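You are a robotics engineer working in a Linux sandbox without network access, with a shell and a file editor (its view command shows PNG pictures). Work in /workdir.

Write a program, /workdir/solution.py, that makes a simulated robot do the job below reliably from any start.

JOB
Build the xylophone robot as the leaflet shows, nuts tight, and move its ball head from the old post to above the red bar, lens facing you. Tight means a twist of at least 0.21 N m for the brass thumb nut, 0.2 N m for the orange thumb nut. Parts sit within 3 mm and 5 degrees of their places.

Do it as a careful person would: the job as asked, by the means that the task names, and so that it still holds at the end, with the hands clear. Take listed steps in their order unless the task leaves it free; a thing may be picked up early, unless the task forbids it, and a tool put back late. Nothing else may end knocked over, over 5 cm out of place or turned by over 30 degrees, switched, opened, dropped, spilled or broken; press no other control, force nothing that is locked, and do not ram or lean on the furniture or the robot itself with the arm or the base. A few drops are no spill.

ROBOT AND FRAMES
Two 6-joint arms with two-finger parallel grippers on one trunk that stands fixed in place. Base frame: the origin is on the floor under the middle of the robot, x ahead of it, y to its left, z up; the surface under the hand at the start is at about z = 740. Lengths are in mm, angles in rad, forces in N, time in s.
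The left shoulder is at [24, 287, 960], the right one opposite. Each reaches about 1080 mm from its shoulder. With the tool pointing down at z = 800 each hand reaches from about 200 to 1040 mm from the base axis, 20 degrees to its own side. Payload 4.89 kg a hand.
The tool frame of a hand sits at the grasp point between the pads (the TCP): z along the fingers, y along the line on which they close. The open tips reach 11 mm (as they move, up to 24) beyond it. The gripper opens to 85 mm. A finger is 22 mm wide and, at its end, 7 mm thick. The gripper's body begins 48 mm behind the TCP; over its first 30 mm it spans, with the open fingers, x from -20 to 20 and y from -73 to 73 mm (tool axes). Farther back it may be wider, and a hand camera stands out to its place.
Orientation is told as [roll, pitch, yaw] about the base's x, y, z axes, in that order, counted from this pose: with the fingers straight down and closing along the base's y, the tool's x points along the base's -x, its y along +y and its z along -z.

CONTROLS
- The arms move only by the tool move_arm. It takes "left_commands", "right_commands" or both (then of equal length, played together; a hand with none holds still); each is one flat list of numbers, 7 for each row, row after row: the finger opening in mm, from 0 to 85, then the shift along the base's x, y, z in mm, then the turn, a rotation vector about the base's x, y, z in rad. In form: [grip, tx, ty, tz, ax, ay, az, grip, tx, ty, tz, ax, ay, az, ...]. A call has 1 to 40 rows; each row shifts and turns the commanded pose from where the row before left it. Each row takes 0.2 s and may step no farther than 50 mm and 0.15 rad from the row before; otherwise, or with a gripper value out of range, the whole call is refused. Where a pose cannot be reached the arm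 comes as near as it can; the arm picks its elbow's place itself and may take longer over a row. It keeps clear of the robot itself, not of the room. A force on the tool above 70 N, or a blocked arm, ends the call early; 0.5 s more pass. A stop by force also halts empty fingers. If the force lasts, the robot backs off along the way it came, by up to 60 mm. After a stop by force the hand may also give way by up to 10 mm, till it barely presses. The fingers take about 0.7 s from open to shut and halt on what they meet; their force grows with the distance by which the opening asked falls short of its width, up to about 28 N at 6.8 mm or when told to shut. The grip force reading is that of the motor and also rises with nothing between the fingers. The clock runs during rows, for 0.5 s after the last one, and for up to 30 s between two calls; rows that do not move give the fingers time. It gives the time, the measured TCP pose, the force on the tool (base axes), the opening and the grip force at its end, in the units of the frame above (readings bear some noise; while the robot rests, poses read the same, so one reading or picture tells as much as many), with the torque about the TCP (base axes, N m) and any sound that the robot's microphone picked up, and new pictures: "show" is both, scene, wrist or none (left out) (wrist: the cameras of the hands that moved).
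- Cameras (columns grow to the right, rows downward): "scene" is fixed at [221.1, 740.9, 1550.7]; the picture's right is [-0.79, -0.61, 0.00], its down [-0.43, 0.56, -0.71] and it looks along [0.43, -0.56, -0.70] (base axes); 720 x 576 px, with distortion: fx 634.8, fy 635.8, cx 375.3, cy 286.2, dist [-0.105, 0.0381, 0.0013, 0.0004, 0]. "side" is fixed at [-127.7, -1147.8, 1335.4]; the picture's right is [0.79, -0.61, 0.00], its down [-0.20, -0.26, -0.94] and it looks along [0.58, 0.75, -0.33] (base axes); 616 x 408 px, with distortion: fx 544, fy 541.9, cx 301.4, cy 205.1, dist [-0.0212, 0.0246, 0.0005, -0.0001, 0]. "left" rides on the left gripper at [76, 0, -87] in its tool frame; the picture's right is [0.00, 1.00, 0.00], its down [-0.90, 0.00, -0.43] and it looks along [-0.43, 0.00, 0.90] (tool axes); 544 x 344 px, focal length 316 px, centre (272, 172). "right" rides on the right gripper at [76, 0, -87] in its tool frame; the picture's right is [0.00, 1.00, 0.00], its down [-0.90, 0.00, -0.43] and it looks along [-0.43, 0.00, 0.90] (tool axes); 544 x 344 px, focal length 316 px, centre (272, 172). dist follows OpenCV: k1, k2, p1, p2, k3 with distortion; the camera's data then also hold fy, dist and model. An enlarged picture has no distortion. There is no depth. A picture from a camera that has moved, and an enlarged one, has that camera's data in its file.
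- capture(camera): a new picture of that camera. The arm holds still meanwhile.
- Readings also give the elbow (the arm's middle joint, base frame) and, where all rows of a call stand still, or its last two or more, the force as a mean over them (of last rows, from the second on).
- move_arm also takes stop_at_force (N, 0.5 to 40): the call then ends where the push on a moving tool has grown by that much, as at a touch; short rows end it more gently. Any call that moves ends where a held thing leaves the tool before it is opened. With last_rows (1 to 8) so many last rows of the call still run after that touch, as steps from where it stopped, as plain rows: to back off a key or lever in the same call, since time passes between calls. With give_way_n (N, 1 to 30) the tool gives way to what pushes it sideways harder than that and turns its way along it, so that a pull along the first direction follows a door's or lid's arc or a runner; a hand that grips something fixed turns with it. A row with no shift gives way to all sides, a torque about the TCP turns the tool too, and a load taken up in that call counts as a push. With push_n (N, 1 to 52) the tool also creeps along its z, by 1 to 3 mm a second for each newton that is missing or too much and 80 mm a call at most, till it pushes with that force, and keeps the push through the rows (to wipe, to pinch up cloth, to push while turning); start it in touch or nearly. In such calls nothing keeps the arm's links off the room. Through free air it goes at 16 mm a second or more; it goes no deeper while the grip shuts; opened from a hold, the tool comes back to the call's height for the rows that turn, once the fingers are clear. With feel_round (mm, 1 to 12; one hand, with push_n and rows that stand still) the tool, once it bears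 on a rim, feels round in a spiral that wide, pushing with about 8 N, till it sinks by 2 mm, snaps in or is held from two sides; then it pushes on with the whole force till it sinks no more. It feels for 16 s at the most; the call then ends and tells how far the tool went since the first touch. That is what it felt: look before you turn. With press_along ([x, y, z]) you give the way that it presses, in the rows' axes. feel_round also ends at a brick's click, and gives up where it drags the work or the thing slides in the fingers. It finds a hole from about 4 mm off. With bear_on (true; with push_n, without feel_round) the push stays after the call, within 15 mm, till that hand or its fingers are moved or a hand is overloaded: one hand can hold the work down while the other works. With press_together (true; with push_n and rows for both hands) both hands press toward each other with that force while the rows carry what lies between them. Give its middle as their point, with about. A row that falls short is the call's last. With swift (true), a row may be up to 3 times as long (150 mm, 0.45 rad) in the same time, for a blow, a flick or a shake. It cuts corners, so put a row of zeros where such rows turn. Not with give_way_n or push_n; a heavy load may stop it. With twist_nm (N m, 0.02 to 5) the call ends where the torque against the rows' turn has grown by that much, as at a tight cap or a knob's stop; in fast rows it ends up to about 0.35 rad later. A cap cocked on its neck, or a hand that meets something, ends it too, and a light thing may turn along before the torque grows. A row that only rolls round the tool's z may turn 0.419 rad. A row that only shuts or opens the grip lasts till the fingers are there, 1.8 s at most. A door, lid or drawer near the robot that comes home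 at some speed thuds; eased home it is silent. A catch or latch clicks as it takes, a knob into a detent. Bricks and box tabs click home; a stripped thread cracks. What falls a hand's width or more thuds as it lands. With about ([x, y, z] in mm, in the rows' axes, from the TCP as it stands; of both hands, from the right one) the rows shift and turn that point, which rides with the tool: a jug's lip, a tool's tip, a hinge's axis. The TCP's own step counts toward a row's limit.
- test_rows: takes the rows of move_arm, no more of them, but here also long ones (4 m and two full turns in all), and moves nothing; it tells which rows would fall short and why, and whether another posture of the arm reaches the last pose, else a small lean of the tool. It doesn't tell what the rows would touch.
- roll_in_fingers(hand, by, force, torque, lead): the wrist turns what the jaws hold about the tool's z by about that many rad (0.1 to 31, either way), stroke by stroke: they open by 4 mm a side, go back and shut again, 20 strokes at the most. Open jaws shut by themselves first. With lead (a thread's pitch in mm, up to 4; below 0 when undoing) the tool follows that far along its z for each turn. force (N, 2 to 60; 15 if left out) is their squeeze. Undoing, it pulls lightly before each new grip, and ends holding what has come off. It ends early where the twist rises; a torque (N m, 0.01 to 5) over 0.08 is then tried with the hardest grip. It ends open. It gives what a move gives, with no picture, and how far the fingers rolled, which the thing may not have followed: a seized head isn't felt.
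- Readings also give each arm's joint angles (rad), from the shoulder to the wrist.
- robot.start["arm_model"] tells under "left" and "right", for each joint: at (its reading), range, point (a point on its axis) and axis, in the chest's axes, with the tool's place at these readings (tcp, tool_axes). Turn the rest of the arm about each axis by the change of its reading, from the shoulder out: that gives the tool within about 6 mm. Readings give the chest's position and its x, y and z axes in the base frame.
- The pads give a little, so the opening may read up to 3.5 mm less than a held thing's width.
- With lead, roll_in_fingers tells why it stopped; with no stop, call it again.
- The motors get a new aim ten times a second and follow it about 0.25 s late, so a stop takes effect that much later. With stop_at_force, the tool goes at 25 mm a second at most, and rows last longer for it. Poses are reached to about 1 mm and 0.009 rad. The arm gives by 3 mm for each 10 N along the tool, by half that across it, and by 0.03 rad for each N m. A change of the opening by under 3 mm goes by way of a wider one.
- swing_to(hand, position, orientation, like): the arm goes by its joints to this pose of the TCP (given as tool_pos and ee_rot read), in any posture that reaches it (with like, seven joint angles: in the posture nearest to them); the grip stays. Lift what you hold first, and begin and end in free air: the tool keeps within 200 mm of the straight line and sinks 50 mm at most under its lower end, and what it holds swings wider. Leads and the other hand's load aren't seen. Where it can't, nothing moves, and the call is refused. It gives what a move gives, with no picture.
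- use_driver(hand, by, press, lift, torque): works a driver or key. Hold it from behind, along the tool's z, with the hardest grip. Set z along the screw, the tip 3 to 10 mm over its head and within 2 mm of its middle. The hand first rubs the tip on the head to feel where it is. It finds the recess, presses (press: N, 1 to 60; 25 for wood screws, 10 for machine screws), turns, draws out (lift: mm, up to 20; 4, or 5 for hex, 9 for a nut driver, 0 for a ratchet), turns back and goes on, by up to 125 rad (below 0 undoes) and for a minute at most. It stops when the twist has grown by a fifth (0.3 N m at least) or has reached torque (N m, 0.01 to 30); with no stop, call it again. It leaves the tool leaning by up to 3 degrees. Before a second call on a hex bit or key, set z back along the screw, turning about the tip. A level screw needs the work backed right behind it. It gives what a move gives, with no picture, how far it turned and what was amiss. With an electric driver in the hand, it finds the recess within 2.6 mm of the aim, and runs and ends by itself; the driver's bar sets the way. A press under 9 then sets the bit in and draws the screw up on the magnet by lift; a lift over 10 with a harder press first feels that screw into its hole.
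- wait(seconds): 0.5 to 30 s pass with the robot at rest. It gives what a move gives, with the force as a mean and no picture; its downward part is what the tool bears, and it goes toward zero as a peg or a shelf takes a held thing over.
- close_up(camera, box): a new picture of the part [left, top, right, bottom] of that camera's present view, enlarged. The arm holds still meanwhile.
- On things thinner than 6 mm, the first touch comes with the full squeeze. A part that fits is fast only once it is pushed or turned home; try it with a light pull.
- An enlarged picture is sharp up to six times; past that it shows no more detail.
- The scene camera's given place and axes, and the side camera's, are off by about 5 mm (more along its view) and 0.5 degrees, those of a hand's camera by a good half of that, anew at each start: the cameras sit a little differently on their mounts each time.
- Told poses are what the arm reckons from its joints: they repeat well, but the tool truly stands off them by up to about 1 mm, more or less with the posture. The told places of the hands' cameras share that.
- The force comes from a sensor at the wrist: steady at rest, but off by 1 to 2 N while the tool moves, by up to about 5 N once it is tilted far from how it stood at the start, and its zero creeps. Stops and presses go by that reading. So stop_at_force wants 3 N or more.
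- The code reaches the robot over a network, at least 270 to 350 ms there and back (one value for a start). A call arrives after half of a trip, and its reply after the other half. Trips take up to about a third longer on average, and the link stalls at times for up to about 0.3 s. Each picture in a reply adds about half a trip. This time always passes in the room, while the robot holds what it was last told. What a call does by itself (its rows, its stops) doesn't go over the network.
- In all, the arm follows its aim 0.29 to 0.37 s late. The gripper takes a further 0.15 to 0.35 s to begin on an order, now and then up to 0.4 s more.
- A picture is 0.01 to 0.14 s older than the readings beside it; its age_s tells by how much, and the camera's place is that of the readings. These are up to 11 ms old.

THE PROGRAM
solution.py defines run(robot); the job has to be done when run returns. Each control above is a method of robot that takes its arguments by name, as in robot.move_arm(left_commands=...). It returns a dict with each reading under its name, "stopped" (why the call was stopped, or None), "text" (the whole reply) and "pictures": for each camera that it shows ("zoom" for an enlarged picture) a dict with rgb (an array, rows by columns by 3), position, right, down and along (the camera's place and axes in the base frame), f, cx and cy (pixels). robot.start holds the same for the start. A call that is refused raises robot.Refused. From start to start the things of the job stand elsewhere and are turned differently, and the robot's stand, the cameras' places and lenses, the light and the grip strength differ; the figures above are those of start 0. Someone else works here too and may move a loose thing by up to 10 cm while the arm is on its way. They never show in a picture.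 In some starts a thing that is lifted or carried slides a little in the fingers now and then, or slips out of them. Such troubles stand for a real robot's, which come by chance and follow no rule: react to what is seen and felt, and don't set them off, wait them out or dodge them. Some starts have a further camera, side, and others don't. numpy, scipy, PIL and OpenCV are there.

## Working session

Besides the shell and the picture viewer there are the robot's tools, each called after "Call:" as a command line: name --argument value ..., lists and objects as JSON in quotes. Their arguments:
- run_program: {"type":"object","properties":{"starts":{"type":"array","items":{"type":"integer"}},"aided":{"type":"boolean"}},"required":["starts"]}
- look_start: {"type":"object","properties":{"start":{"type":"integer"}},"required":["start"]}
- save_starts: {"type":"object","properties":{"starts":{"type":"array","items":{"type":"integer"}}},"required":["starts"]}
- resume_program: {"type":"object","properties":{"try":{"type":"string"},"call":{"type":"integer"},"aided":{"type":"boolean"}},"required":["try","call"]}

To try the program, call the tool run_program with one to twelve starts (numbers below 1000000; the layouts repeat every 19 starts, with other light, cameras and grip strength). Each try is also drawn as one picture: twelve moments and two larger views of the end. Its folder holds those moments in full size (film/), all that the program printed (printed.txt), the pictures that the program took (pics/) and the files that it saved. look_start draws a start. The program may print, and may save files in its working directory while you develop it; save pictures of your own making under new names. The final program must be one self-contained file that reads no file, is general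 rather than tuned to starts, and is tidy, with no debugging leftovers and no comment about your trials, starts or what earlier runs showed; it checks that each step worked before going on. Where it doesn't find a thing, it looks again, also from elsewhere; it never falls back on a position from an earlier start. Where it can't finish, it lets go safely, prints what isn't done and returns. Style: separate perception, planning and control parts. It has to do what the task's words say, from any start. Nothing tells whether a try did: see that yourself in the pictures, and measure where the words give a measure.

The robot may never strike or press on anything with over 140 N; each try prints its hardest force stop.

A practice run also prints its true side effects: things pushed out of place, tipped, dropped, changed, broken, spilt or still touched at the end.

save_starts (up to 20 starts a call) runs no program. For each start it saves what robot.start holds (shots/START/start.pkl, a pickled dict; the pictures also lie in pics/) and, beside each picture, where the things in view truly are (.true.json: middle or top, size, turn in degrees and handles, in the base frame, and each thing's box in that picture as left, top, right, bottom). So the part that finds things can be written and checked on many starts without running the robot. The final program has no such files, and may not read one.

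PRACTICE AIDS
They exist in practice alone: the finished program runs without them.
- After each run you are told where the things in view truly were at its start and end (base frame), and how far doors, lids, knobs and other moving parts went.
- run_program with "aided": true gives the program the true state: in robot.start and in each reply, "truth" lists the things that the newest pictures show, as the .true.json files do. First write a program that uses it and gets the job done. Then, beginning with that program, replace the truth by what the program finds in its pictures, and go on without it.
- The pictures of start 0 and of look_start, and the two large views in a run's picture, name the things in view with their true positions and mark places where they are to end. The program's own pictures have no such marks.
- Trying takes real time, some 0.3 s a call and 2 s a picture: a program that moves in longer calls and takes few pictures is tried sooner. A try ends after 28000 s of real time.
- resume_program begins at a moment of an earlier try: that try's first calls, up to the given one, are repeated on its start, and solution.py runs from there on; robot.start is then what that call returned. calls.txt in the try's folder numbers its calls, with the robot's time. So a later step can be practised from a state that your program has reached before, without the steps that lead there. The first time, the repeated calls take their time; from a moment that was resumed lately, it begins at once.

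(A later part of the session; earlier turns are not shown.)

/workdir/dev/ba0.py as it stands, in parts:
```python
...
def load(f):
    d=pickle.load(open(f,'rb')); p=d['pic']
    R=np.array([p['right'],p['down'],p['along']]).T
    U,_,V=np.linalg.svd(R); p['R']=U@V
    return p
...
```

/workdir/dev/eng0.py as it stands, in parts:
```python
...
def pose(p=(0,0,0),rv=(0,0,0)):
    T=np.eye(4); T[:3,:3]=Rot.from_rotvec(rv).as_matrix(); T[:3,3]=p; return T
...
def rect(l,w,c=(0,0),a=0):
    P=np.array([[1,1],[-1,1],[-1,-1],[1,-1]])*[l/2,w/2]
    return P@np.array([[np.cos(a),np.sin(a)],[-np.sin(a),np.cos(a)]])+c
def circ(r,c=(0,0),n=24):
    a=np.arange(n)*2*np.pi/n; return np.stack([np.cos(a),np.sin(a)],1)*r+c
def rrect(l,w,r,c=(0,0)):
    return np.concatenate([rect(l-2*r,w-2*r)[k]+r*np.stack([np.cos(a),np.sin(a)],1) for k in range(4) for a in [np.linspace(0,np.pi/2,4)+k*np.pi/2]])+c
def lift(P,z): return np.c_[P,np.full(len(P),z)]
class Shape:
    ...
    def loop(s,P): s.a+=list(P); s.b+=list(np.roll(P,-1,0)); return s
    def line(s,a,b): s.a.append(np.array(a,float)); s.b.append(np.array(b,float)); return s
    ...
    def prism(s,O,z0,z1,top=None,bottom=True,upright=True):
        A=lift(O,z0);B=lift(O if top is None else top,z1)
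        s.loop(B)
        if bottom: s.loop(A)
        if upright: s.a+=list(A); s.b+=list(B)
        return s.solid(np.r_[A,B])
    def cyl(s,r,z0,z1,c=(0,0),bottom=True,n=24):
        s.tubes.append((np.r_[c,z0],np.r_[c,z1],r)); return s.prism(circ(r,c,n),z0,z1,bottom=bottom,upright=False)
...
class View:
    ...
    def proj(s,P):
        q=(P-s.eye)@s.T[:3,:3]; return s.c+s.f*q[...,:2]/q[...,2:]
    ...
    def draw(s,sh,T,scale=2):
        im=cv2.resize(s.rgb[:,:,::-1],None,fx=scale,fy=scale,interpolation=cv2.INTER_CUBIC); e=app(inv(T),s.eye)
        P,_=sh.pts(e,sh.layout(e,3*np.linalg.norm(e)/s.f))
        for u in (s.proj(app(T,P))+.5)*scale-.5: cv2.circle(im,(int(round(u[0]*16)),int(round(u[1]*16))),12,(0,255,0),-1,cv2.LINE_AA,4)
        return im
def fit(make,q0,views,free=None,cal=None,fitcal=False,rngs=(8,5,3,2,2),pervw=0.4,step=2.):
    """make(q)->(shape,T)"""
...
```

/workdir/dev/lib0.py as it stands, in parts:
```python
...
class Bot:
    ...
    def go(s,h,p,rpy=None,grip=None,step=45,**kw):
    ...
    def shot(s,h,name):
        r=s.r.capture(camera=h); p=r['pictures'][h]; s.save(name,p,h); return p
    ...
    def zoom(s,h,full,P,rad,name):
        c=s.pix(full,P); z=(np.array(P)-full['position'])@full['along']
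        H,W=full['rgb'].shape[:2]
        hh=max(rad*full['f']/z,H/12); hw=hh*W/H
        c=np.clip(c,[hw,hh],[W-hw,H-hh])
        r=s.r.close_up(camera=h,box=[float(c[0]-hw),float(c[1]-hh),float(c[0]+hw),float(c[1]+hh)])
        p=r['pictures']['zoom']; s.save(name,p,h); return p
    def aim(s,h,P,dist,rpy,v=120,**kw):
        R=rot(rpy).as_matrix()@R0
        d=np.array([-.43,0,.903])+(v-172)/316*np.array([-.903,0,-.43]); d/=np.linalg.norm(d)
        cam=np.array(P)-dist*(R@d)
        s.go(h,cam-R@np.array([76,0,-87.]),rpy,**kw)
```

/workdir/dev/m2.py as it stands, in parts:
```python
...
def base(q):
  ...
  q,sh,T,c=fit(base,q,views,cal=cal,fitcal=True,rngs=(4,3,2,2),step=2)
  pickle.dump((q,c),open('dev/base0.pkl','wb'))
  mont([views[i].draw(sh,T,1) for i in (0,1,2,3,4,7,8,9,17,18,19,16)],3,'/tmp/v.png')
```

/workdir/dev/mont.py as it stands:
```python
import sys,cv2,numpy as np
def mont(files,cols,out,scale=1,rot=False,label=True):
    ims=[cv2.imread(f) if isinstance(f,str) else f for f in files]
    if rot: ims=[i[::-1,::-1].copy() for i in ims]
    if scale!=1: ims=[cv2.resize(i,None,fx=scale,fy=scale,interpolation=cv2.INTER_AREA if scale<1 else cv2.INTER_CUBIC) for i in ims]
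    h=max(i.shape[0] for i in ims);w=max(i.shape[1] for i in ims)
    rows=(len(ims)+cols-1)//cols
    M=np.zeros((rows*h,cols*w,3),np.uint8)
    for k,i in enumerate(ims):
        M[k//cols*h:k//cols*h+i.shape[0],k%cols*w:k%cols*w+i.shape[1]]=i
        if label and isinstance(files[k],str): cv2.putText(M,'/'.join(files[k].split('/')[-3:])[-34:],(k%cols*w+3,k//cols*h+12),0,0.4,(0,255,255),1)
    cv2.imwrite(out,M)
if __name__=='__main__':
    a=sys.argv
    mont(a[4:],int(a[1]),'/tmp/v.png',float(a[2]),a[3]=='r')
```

View /tmp/v.png

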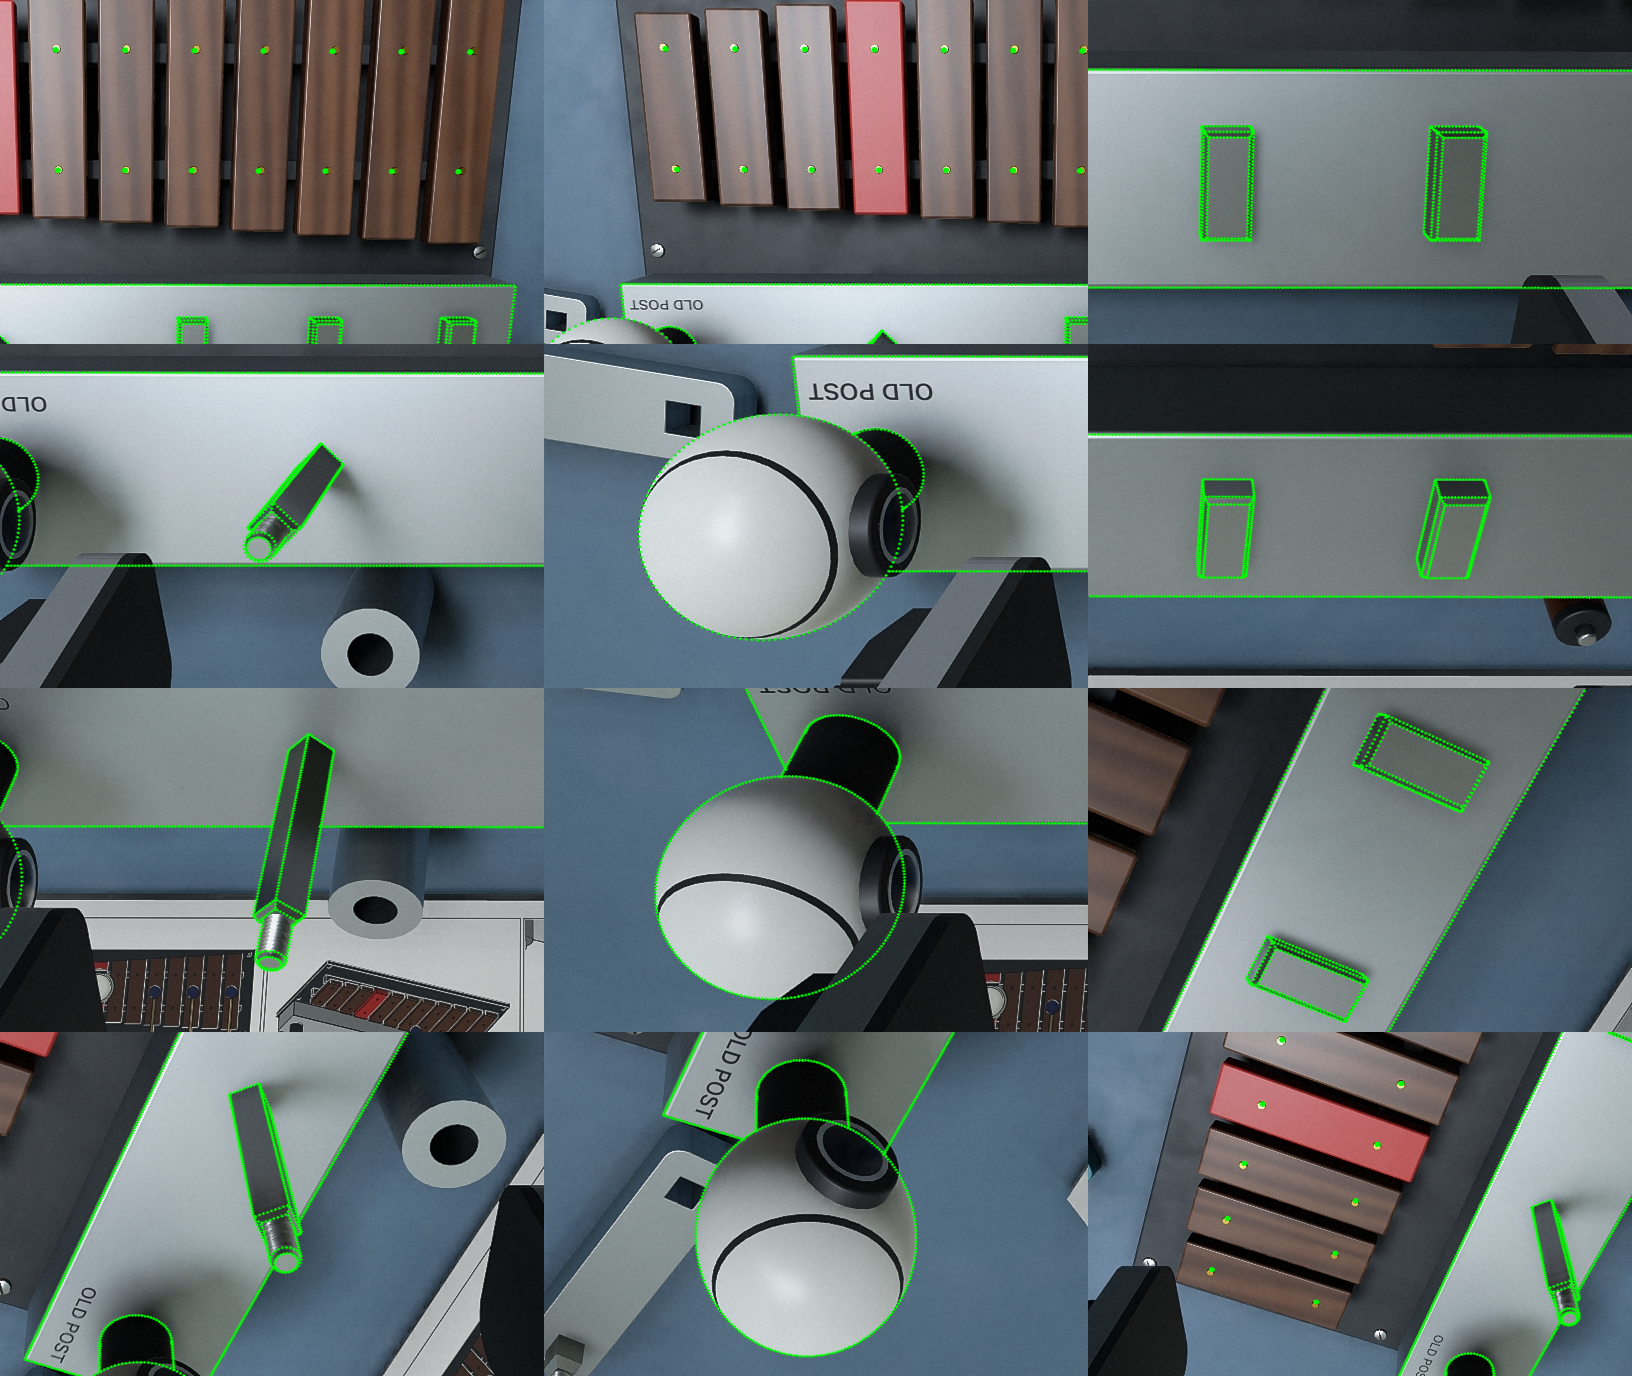

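```bash
cd /workdir; cat dev/lib0.py > solution.py; cat >> solution.py <<'E'
def run(robot):
    b=Bot(robot)
    for h,o,s in(('left','right',-1),('right','left',1)):
        b.go(o,[450,s*620,1150],[0,0,0])
        views=[([690,-70,780],230,[0,0.1,0]),([690,-70,780],470,[0,0.1,0]),([690,-70,780],260,[0,0,1.5]),([690,-70,780],260,[0,0,-1.5]),([690,-70,780],300,[0,-0.4,0])]
        for i,(C,d,rpy) in enumerate(views):
            b.aim(h,C,d,rpy)
            f=b.shot(h,f'{h}{i}_full')
            b.zoom(h,f,[622,-80,770],60,f'{h}{i}_a')
            b.zoom(h,f,[735,20,780],50,f'{h}{i}_ten')
            b.zoom(h,f,[737,-116,820],50,f'{h}{i}_post')
    b.go('left',[520,130,1000],[0,0,0])
    b.go('right',[480,-200,1000],[1.1,0,0]); b.go('right',[520,-120,1020],[0,-1.15,np.pi/2]); b.shot('right','gside')
    b.go('left',[520,130,1000],[0,0,np.pi/2]); 
    for w in (85,60,45,30,18,6,0):
        b.go('left',[520,130,1000],grip=w); b.last=robot.wait(seconds=1); print(b.last['left_gripper_width'],b.last['left_tool_pos'],b.last['left_ee_rot'])
        b.shot('right',f'gfront{w}'); b.shot('left',f'gown{w}')
E
```

```text
(no output)
```

Call:
run_program --starts '[0]' --aided true

```text
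start 0: the program ran to its end; ended at 114 s after 85 calls; force stops 0; side effects: none; picture: runs/007_start0/film.png
truly, at the start (base frame, mm): neck column middle [796.0, -100.0, 767.0], turned 95.0 degrees; lower neck link middle [724.0, -340.0, 758.0], turned -100.0 degrees; upper neck link middle [468.0, -219.0, 758.0], turned 35.0 degrees; head collar middle [854.0, -477.0, 746.0], turned -106.0 degrees; ball head middle [740.0, -221.0, 832.0], turned 180.0 degrees; striker carriage middle [885.0, 444.0, 755.0], turned 137.0 degrees; striker solenoid middle [791.0, 103.0, 760.0], turned 140.0 degrees; striker mallet middle [647.0, 215.0, 757.0], turned -92.0 degrees; striker carriage middle [367.0, 315.0, 755.0], turned 115.0 degrees; striker solenoid middle [760.0, 174.0, 760.0], turned -57.0 degrees; striker mallet middle [649.0, 277.0, 757.0], turned -92.0 degrees; striker carriage middle [678.0, 403.0, 755.0], turned -73.0 degrees; striker solenoid middle [749.0, 269.0, 760.0], turned 153.0 degrees; striker mallet middle [652.0, 339.0, 757.0], turned -92.0 degrees; brass thumb nut middle [627.0, -420.0, 747.0], turned -157.0 degrees; orange thumb nut middle [699.0, -509.0, 747.0], turned -49.0 degrees
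truly, at the end (base frame, mm): neck column middle [796.0, -100.0, 767.0], turned 95.0 degrees; lower neck link middle [724.0, -340.0, 758.0], turned -100.0 degrees; upper neck link middle [468.0, -219.0, 758.0], turned 35.0 degrees; head collar middle [854.0, -477.0, 746.0], turned -106.0 degrees; ball head middle [740.0, -221.0, 832.0], turned 180.0 degrees; striker carriage middle [885.0, 444.0, 755.0], turned 137.0 degrees; striker solenoid middle [791.0, 103.0, 760.0], turned 140.0 degrees; striker mallet middle [647.0, 215.0, 757.0], turned -92.0 degrees; striker carriage middle [367.0, 315.0, 755.0], turned 115.0 degrees; striker solenoid middle [760.0, 174.0, 760.0], turned -57.0 degrees; striker mallet middle [649.0, 277.0, 757.0], turned -92.0 degrees; striker carriage middle [678.0, 403.0, 755.0], turned -73.0 degrees; striker solenoid middle [749.0, 269.0, 760.0], turned 153.0 degrees; striker mallet middle [652.0, 339.0, 757.0], turned -92.0 degrees; brass thumb nut middle [627.0, -420.0, 747.0], turned -157.0 degrees; orange thumb nut middle [699.0, -509.0, 747.0], turned -49.0 degrees
right [ 450. -620. 1150.] [450.3, -619.2, 1150.0] [0.002, -0.002, 0.0] None
left [715.45846214 -70.         912.07663431] [715.2, -70.3, 912.2] [0.005, 0.101, 0.002] None
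left [ 672.17879553  -70.         1148.14202876] [672.0, -70.0, 1147.9] [-0.002, 0.093, 0.002] None
left [690.26998843 -66.19277981 942.77906825] [690.0, -66.7, 942.4] [-0.003, -0.001, 1.501] None
left [690.26998843 -73.80722019 942.77906825] [689.6, -73.6, 942.0] [-0.002, -0.002, -1.501] None
left [604.93345684 -70.         962.48535774] [604.9, -69.9, 961.3] [-0.005, -0.403, 0.002] None
left [ 450.  620. 1150.] [450.0, 619.8, 1148.0] [-0.005, -0.003, 0.002] None
right [715.45846214 -70.         912.07663431] [715.8, -69.1, 911.3] [-0.004, 0.103, -0.002] None
right [ 672.17879553  -70.         1148.14202876] [672.0, -69.1, 1147.5] [0.0, 0.098, -0.002] None
right [690.26998843 -66.19277981 942.77906825] [689.9, -65.6, 941.4] [0.0, 0.0, 1.501] None
right [690.26998843 -73.80722019 942.77906825] [691.0, -72.5, 941.4] [-0.002, 0.0, -1.498] None
right [604.93345684 -70.         962.48535774] [605.2, -69.2, 961.1] [-0.002, -0.401, 0.004] None
left [ 520.  130. 1000.] [520.5, 131.3, 998.1] [-0.002, 0.0, 0.002] None
right [ 480. -200. 1000.] [480.4, -198.3, 998.6] [1.1, -0.003, -0.002] None
right [ 520. -120. 1020.] [519.6, -118.2, 1018.8] [-0.014, -1.154, 1.587] None
left [ 520.  130. 1000.] [519.8, 130.9, 998.8] [0.0, 0.0, 1.573] None
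left [ 520.  130. 1000.] [519.9, 130.9, 998.8] [0.0, 0.0, 1.573] None
85.2 [519.9, 130.9, 998.8] [0.0, 0.0, 1.573]
left [ 520.  130. 1000.] [519.9, 130.9, 998.3] [0.0, 0.0, 1.573] None
60.4 [519.9, 130.9, 998.3] [0.0, 0.0, 1.573]
left [ 520.  130. 1000.] [519.9, 130.9, 998.3] [0.0, 0.0, 1.573] None
45.2 [519.9, 130.9, 998.3] [0.0, 0.0, 1.573]
left [ 520.  130. 1000.] [519.9, 130.9, 998.3] [0.0, 0.0, 1.573] None
30.4 [519.9, 130.9, 998.3] [0.0, 0.0, 1.573]
left [ 520.  130. 1000.] [519.9, 130.9, 998.3] [0.0, 0.0, 1.573] None
18.4 [519.9, 130.9, 998.3] [0.0, 0.0, 1.573]
left [ 520.  130. 1000.] [519.9, 130.9, 998.3] [0.0, 0.0, 1.573] None
6.8 [519.9, 130.9, 998.3] [0.0, 0.0, 1.573]
left [ 520.  130. 1000.] [519.9, 130.9, 998.3] [0.0, 0.0, 1.573] None
0.0 [519.9, 130.9, 998.3] [0.0, 0.0, 1.573]
```

```bash
cd /workdir; R=runs/007_start0; python3 dev/mont.py 3 1 n $R/gside.png $R/gfront{85,30}.png $R/gown{85,60,45,30,18,6}.png
```

```text
(no output)
```

View /tmp/v.png

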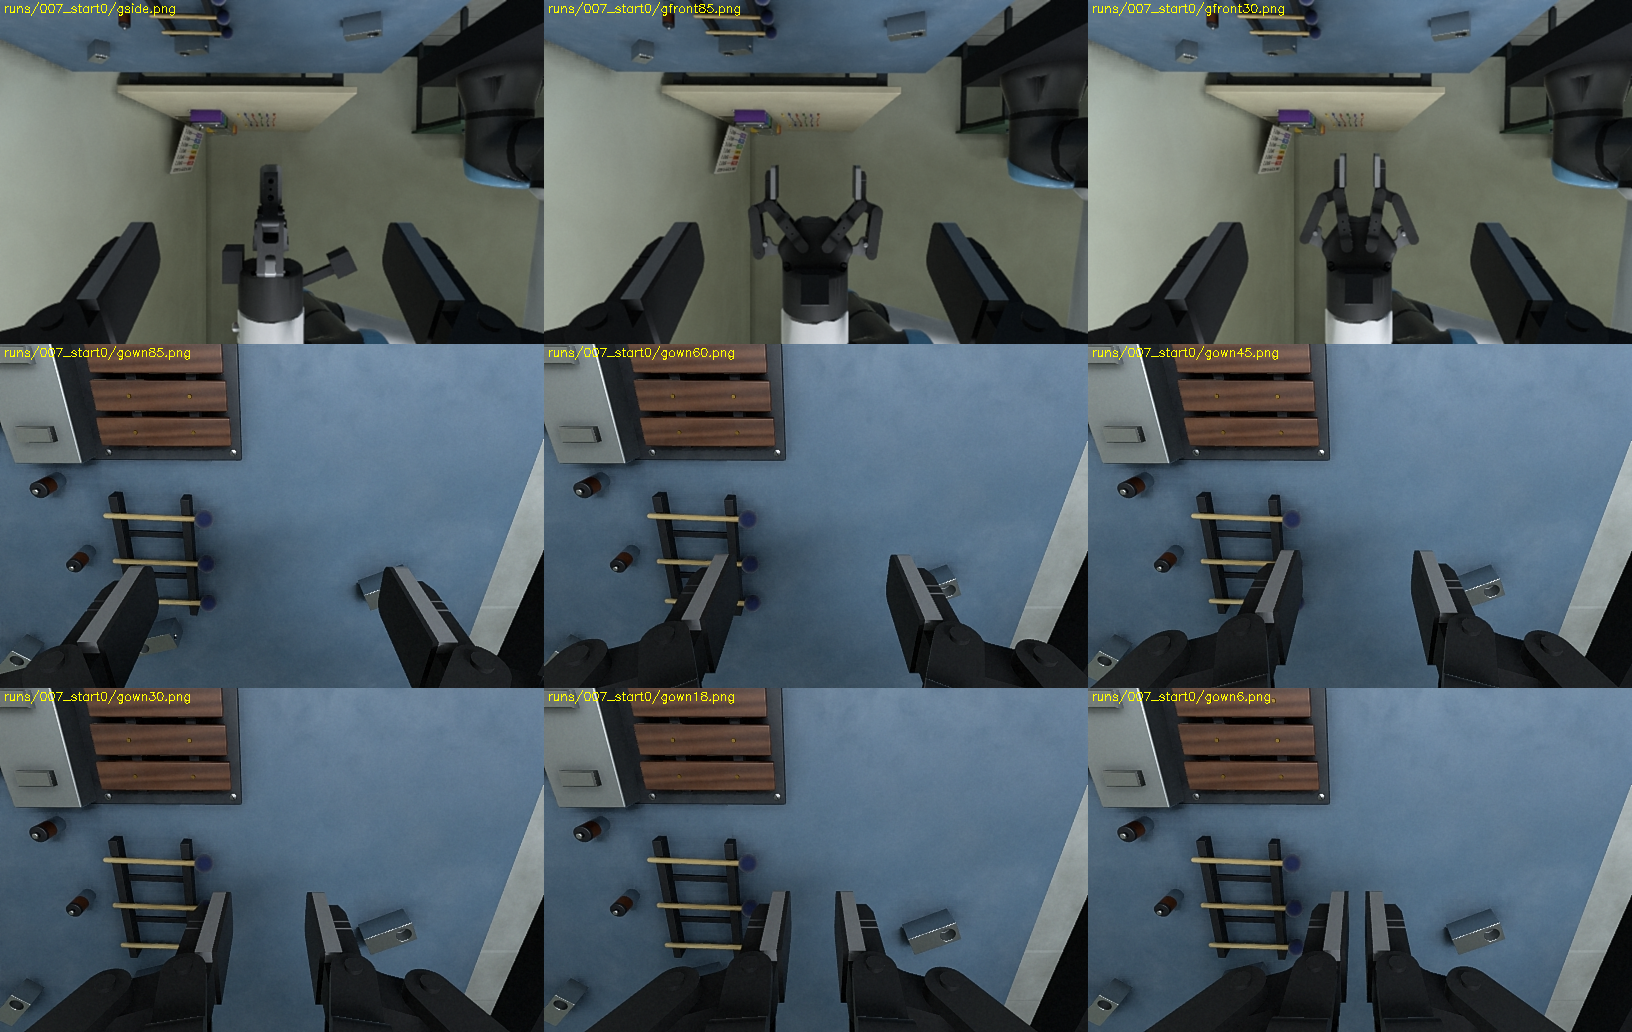

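```bash
cd /workdir; cat > dev/m3.py <<'E'
import sys; sys.path.insert(0,'dev')
from eng0 import *
from mont import mont
def grid(n,tcp):
    v=View(f'runs/007_start0/{n}.pkl')
    a=np.arange(-110,110,0.4); z=np.arange(200,-35,-0.4); A,Z=np.meshgrid(a,z)
    P=np.stack([tcp[0]+A,0*A+tcp[1],tcp[2]+Z],-1); uv=v.proj(P).astype(np.float32)
    im=cv2.remap(v.rgb[:,:,::-1].copy(),uv[...,0],uv[...,1],cv2.INTER_CUBIC); im=(255*(im/255.)**0.6).astype(np.uint8)
    for k in range(-100,101,20): x=int((k+110)/.4); cv2.line(im,(x,0),(x,600),(0,200,255),1); cv2.putText(im,str(k),(x,12),0,.4,(0,0,255))
    for k in range(-20,200,20): y=int((200-k)/.4); cv2.line(im,(0,y),(600,y),(0,200,255),1); cv2.putText(im,str(k),(0,y),0,.4,(0,0,255))
    return im
mont([grid('gside',(520.5,131.3,998.1)),grid('gfront85',(519.9,130.9,998.8)),grid('gfront60',(519.9,130.9,998.3)),grid('gfront45',(519.9,130.9,998.3)),grid('gfront30',(519.9,130.9,998.3)),grid('gfront6',(519.9,130.9,998.3))],3,'/tmp/v.png')
from m2 import base
q,c=pickle.load(open('dev/base0.pkl','rb'))
q.update(nr=2,nz=31.2,nx=-114.3,ny=0,pitch=33.1,gap=56.2)
free=[k for k in q if k not in('nr','orad','ox','oy','hz','hr','pa','sr2','pw2','tc')]
for h in('left','right'):
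    views=[View(f'runs/007_start0/{h}{i}_{k}.pkl') for i in range(5) for k in('a','ten','post')]
    c0=c*0.6 if h=='left' else np.zeros(6)
    def nonail(q):
        s,T=base(q); s.a=s.a[264:]; s.b=s.b[264:]; return s,T
    q1,sh,T,c1=fit(nonail,q,views,free=['x','y','yaw'],cal=c0,fitcal=True,rngs=(14,10,7,4),step=3)
    q1,sh,T,c1=fit(nonail,q1,views,free=[k for k in free if k not in('nz','nx','ny','pitch','gap')],cal=c1,fitcal=True,rngs=(4,3,2),step=2)
    q1,sh,T,c1=fit(base,q1,views,free=free,cal=c1,fitcal=True,rngs=(3,2,2),step=2)
    pickle.dump((q1,c1),open(f'dev/base_{h}.pkl','wb'))
E
time python3 dev/m3.py
```

```text
res 0.27 2659 {'x': 736.096, 'y': -115.198, 'yaw': 0.003} cal [-7.5900e-02 -3.8840e-01  3.4044e+00 -2.0000e-03  8.0000e-03 -4.8000e-03] maxview 0.24
res 0.15 3872 {'x': 736.232, 'y': -115.449, 'yaw': 0.003, 'bw': 65.595, 'bx': 2.719, 'by0': -117.92, 'by1': 264.043, 'bz': 38.504, 'tx': 2.104, 'ty': 98.887, 'tp': 65.99, 'tl': 31.981, 'tw': 14.029, 'tz1': 46.013, 'tz2': 47.857, 'pw': 9.977, 'pz1': 103.592, 'pz2': 105.432, 'sr': 3.932, 'sz': 119.308} cal [-0.1974 -0.1925  1.9373 -0.0022  0.0084 -0.0045] maxview 0.18
res 0.17 4388 {'x': 736.275, 'y': -115.51, 'yaw': 0.003, 'nx': -114.069, 'ny': 0.031, 'gap': 55.698, 'pitch': 32.859, 'nz': 32.648, 'bw': 65.667, 'bx': 2.738, 'by0': -116.518, 'by1': 264.404, 'bz': 38.602, 'tx': 2.106, 'ty': 98.981, 'tp': 66.045, 'tl': 31.991, 'tw': 14.034, 'tz1': 46.168, 'tz2': 47.991, 'pw': 9.986, 'pz1': 103.775, 'pz2': 105.616, 'sr': 3.937, 'sz': 119.503} cal [-0.1598 -0.1293  1.5538 -0.0024  0.0082 -0.0043] maxview 0.21
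res 0.3 2640 {'x': 735.985, 'y': -114.867, 'yaw': 0.002} cal [ 3.7580e-01 -1.3660e-01  5.5613e+00 -2.3000e-03 -1.8000e-03 -2.6000e-03] maxview 0.37
res 0.17 3840 {'x': 736.1, 'y': -115.036, 'yaw': 0.002, 'bw': 65.592, 'bx': 2.768, 'by0': -127.995, 'by1': 255.029, 'bz': 39.493, 'tx': 2.184, 'ty': 98.814, 'tp': 65.912, 'tl': 31.928, 'tw': 14.018, 'tz1': 46.88, 'tz2': 48.748, 'pw': 9.925, 'pz1': 104.45, 'pz2': 106.391, 'sr': 3.922, 'sz': 120.16} cal [ 3.2220e-01  3.8030e-01  3.3876e+00 -3.0000e-03 -1.4000e-03 -3.0000e-03] maxview 0.25
res 0.18 4361 {'x': 736.15, 'y': -115.106, 'yaw': 0.002, 'nx': -113.831, 'ny': -0.026, 'gap': 55.763, 'pitch': 32.861, 'nz': 33.427, 'bw': 65.685, 'bx': 2.806, 'by0': -127.808, 'by1': 254.729, 'bz': 39.657, 'tx': 2.214, 'ty': 98.935, 'tp': 65.989, 'tl': 31.969, 'tw': 14.025, 'tz1': 47.078, 'tz2': 48.952, 'pw': 9.938, 'pz1': 104.74, 'pz2': 106.666, 'sr': 3.928, 'sz': 120.483} cal [ 3.2210e-01  4.8520e-01  2.8702e+00 -3.2000e-03 -1.5000e-03 -2.8000e-03] maxview 0.23
real	1m54.035s
user	1m18.004s
sys	0m0.581s
```

View /tmp/v.png

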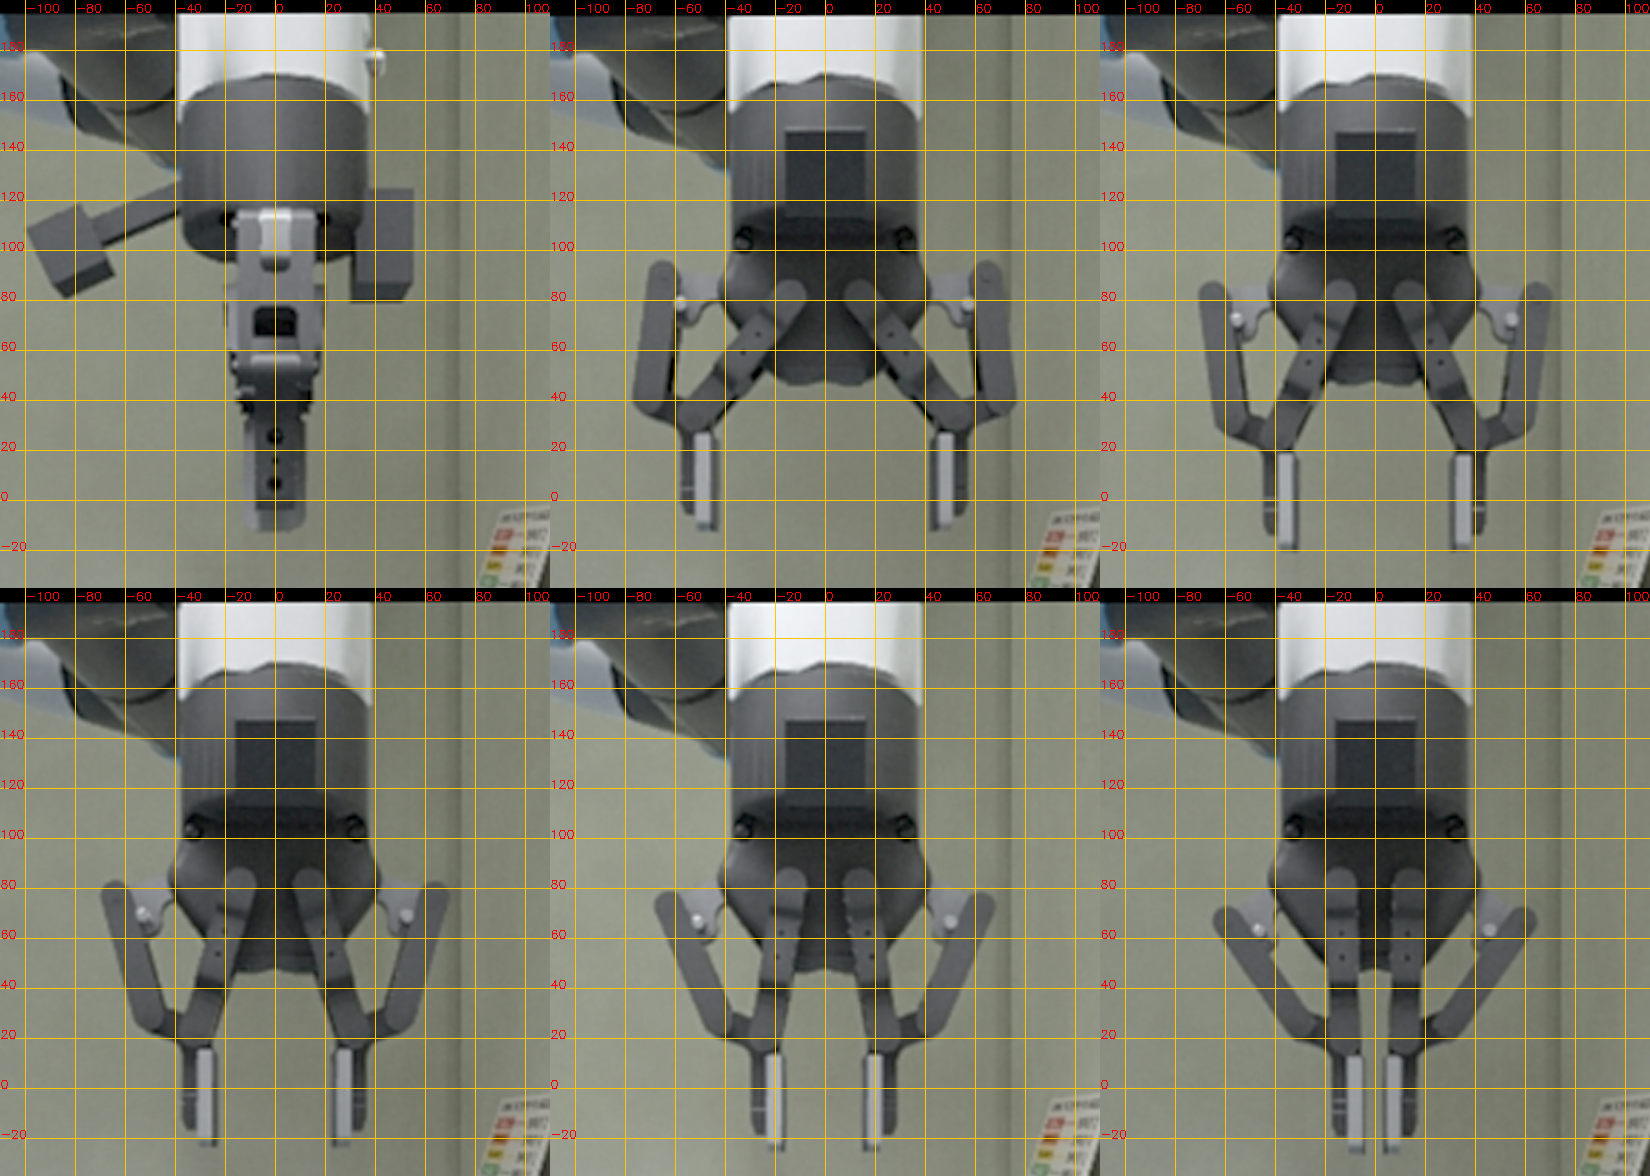

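```bash
cd /workdir; cat > dev/m4.py <<'E'
import sys; sys.path.insert(0,'dev')
from eng0 import *
from mont import mont
CL=pickle.load(open('dev/base_left.pkl','rb'))[1]; CR=pickle.load(open('dev/base_right.pkl','rb'))[1]
O=lambda q:type('o',(),q)
V=lambda L,c:[View(f'runs/006_start0/{n}.pkl',c) for n in L]
out=[]
def run(mk,q,L,c,first=('x','y','yaw','z'),fixed=()):
    vs=V(L,c); q,sh,T,_=fit(mk,q,vs,free=first,cal=c,rngs=(16,10,6))
    q,sh,T,_=fit(mk,q,vs,free=[k for k in q if k not in fixed],cal=c,rngs=(8,5,3,2,2)); out.extend(v.draw(sh,T,1) for v in vs[-2:])
def ringx(r,x,z): C=circ(r); return np.c_[np.full(24,x),C[:,0],C[:,1]+z]
def car(q):
    g=O(q); s=Shape().prism(rect(g.l,g.w),0,g.h).loop(lift(circ(g.br,(g.bx,0)),g.h)).loop(ringx(g.mr,-g.l/2,g.mz))
    return s,pose((g.x,g.y,g.z),(0,0,g.yaw))
run(car,dict(x=678,y=403,z=739.5,yaw=np.radians(17),l=61,w=28,h=31,br=10,bx=17,mr=4.5,mz=21),['car0_z','car2_z','car1_z','car3_z'],CL)
def sol(q):
    g=O(q); s=Shape().cyl(g.r,0,g.h1).loop(lift(circ(g.r),g.b1)).loop(lift(circ(g.r),g.b2)).cyl(g.pr,g.h1+1,g.h2)
    return s,pose((g.x,g.y,g.z))
run(sol,dict(x=749,y=269,z=739.5,r=9,h1=35,b1=17,b2=32,pr=3,h2=40),['sol0_z','sol1_z'],CL)
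def mal(q):
    g=O(q); s=Shape().cyl(g.r,-g.l,-1.5,bottom=False); s.a=[];s.b=[]; s.loop(lift(circ(g.r2),0)); s.balls.append((np.array([0,0,-g.l]),g.br))
    return s,pose((g.x,g.y,g.z),(0,0,g.yaw))@pose(rv=(0,np.pi/2+g.p,0))
run(mal,dict(x=711.5,y=274.8,z=759,yaw=np.radians(-2),p=-0.03,r=3,r2=2,l=114,br=11),['mal0_z','mal2_z','mal0_tip','mal0_ball','mal2_tip','mal2_ball','mal1_z','mal1_tip','mal1_ball'],CL,first=('x','y','z','yaw','p'))
def low(q):
    g=O(q); c=(g.d,0); s=Shape().prism(rrect(g.l,g.w,g.cr,(g.c,0)),0,g.h,upright=False).loop(lift(rect(g.hw,g.hw),g.h))
    s.prism(rect(g.pw,g.pw,c),g.h,g.z1).prism(rect(g.pw,g.pw,c),g.z1,g.z2,top=rect(g.pw2,g.pw2,c),bottom=False).cyl(g.sr,g.z2,g.z3-1,c,bottom=False).loop(lift(circ(g.sr2,c),g.z3))
    return s,pose((g.x,g.y,g.z),(0,0,g.yaw))
run(low,dict(x=731.3,y=-298.6,z=740,yaw=np.radians(-100),d=84,l=115,w=28,cr=6,c=42,h=12,hw=11,pw=10,z1=19,z2=23,pw2=6,sr=3,z3=36,sr2=2),[f'low{i}_{k}' for i in(2,0,1) for k in('hole','z','stud')],CR)
def up(q):
    g=O(q); c=(g.d,0); s=Shape().prism(rrect(g.l,g.w,g.cr,(g.c,0)),0,g.h,upright=False).loop(lift(rect(g.hw,g.hw),g.h))
    s.prism(rect(g.pl,g.pw,c,g.pa),g.h,g.z1).prism(rect(g.pl,g.pw,c,g.pa),g.z1,g.z2,top=rect(g.pl-2*g.ch,g.pw-2*g.ch,c,g.pa),bottom=False)
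    return s,pose((g.x,g.y,g.z),(0,0,g.yaw))
run(up,dict(x=433.6,y=-243.1,z=740,yaw=np.radians(35),d=84,l=115,w=28,cr=6,c=42,h=12,hw=11,pl=8,pw=8,pa=np.pi/4,z1=35,z2=37,ch=1),[f'up{i}_{k}' for i in(2,0,1) for k in('hole','z','stud')],CR)
def nut(q):
    g=O(q); s=Shape().prism(circ(g.r,n=12),g.z0,g.h,upright=False).loop(lift(circ(g.hr),g.h))
    return s,pose((g.x,g.y,g.z),(0,0,g.yaw))
run(nut,dict(x=627,y=-420,z=740,yaw=np.radians(-157),r=15,z0=3,h=15,hr=4.2),['br0_z','br1_z'],CR,fixed=('z',))
run(nut,dict(x=699,y=-509,z=740,yaw=np.radians(-49),r=13,z0=3,h=15,hr=3.2),['or0_z','or1_z'],CR,fixed=('z',))
def ring(q):
    g=O(q); s=Shape().cyl(g.r,0,g.h).loop(lift(circ(g.hr),g.h))
    return s,pose((g.x,g.y,g.z))
run(ring,dict(x=854,y=-477,z=740,r=14,h=12,hr=6),['col0_z','col1_z'],CR)
vs=[View(f'runs/005_start0/v{i}_post.pkl',CL) for i in range(7)]
fit(ring,dict(x=796,y=-100,z=739.5,r=16,h=55,hr=7.5),vs,cal=CL,free=('x','y','r','h','hr'))
mont(out,4,'/tmp/v.png',0.8)
E
time python3 dev/m4.py | awk 'NR%2==0 || NR>16' | sed 's/cal .*maxview//'
```

```text
res 0.39 683 {'x': 677.881, 'y': 402.837, 'z': 739.376, 'yaw': 0.3, 'l': 60.643, 'w': 27.71, 'h': 30.729, 'br': 9.772, 'bx': 16.461, 'mr': 4.525, 'mz': 23.014}  0.14
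res 0.32 224 {'x': 748.255, 'y': 269.796, 'z': 740.261, 'r': 8.949, 'h1': 34.571, 'b1': 17.04, 'b2': 30.935, 'pr': 2.843, 'h2': 39.482}  0.03
res 0.26 990 {'x': 711.634, 'y': 274.575, 'z': 756.634, 'yaw': -0.038, 'p': -0.003, 'r': 2.998, 'r2': 0.265, 'l': 114.289, 'br': 10.972}  0.21
res 0.27 1723 {'x': 731.35, 'y': -297.288, 'z': 739.796, 'yaw': -1.737, 'd': 84.785, 'l': 116.569, 'w': 27.658, 'cr': 5.488, 'c': 42.372, 'h': 12.033, 'hw': 10.727, 'pw': 10.024, 'z1': 20.172, 'z2': 23.244, 'pw2': 6.036, 'sr': 2.968, 'z3': 36.184, 'sr2': 2.035}  0.16
res 0.19 1440 {'x': 433.84, 'y': -243.208, 'z': 740.302, 'yaw': 0.62, 'd': 84.951, 'l': 116.83, 'w': 27.847, 'cr': 5.602, 'c': 42.473, 'h': 11.485, 'hw': 10.868, 'pl': 8.044, 'pw': 8.07, 'pa': 0.784, 'z1': 34.899, 'z2': 36.743, 'ch': 1.193}  0.18
res 0.18 168 {'x': 627.573, 'y': -419.376, 'yaw': -2.744, 'r': 15.072, 'z0': 3.815, 'h': 14.868, 'hr': 4.269}  0.13
res 0.08 139 {'x': 699.676, 'y': -508.545, 'yaw': -0.86, 'r': 13.072, 'z0': 3.771, 'h': 14.879, 'hr': 3.286}  0.1
res 0.13 179 {'x': 854.198, 'y': -476.329, 'z': 740.367, 'r': 14.033, 'h': 11.955, 'hr': 6.109}  0.05
res 0.26 844 {'x': 796.208, 'y': -98.744, 'r': 15.989, 'h': 54.912, 'hr': 7.466}  0.23
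real	0m27.438s
user	0m24.173s
sys	0m0.251s
```

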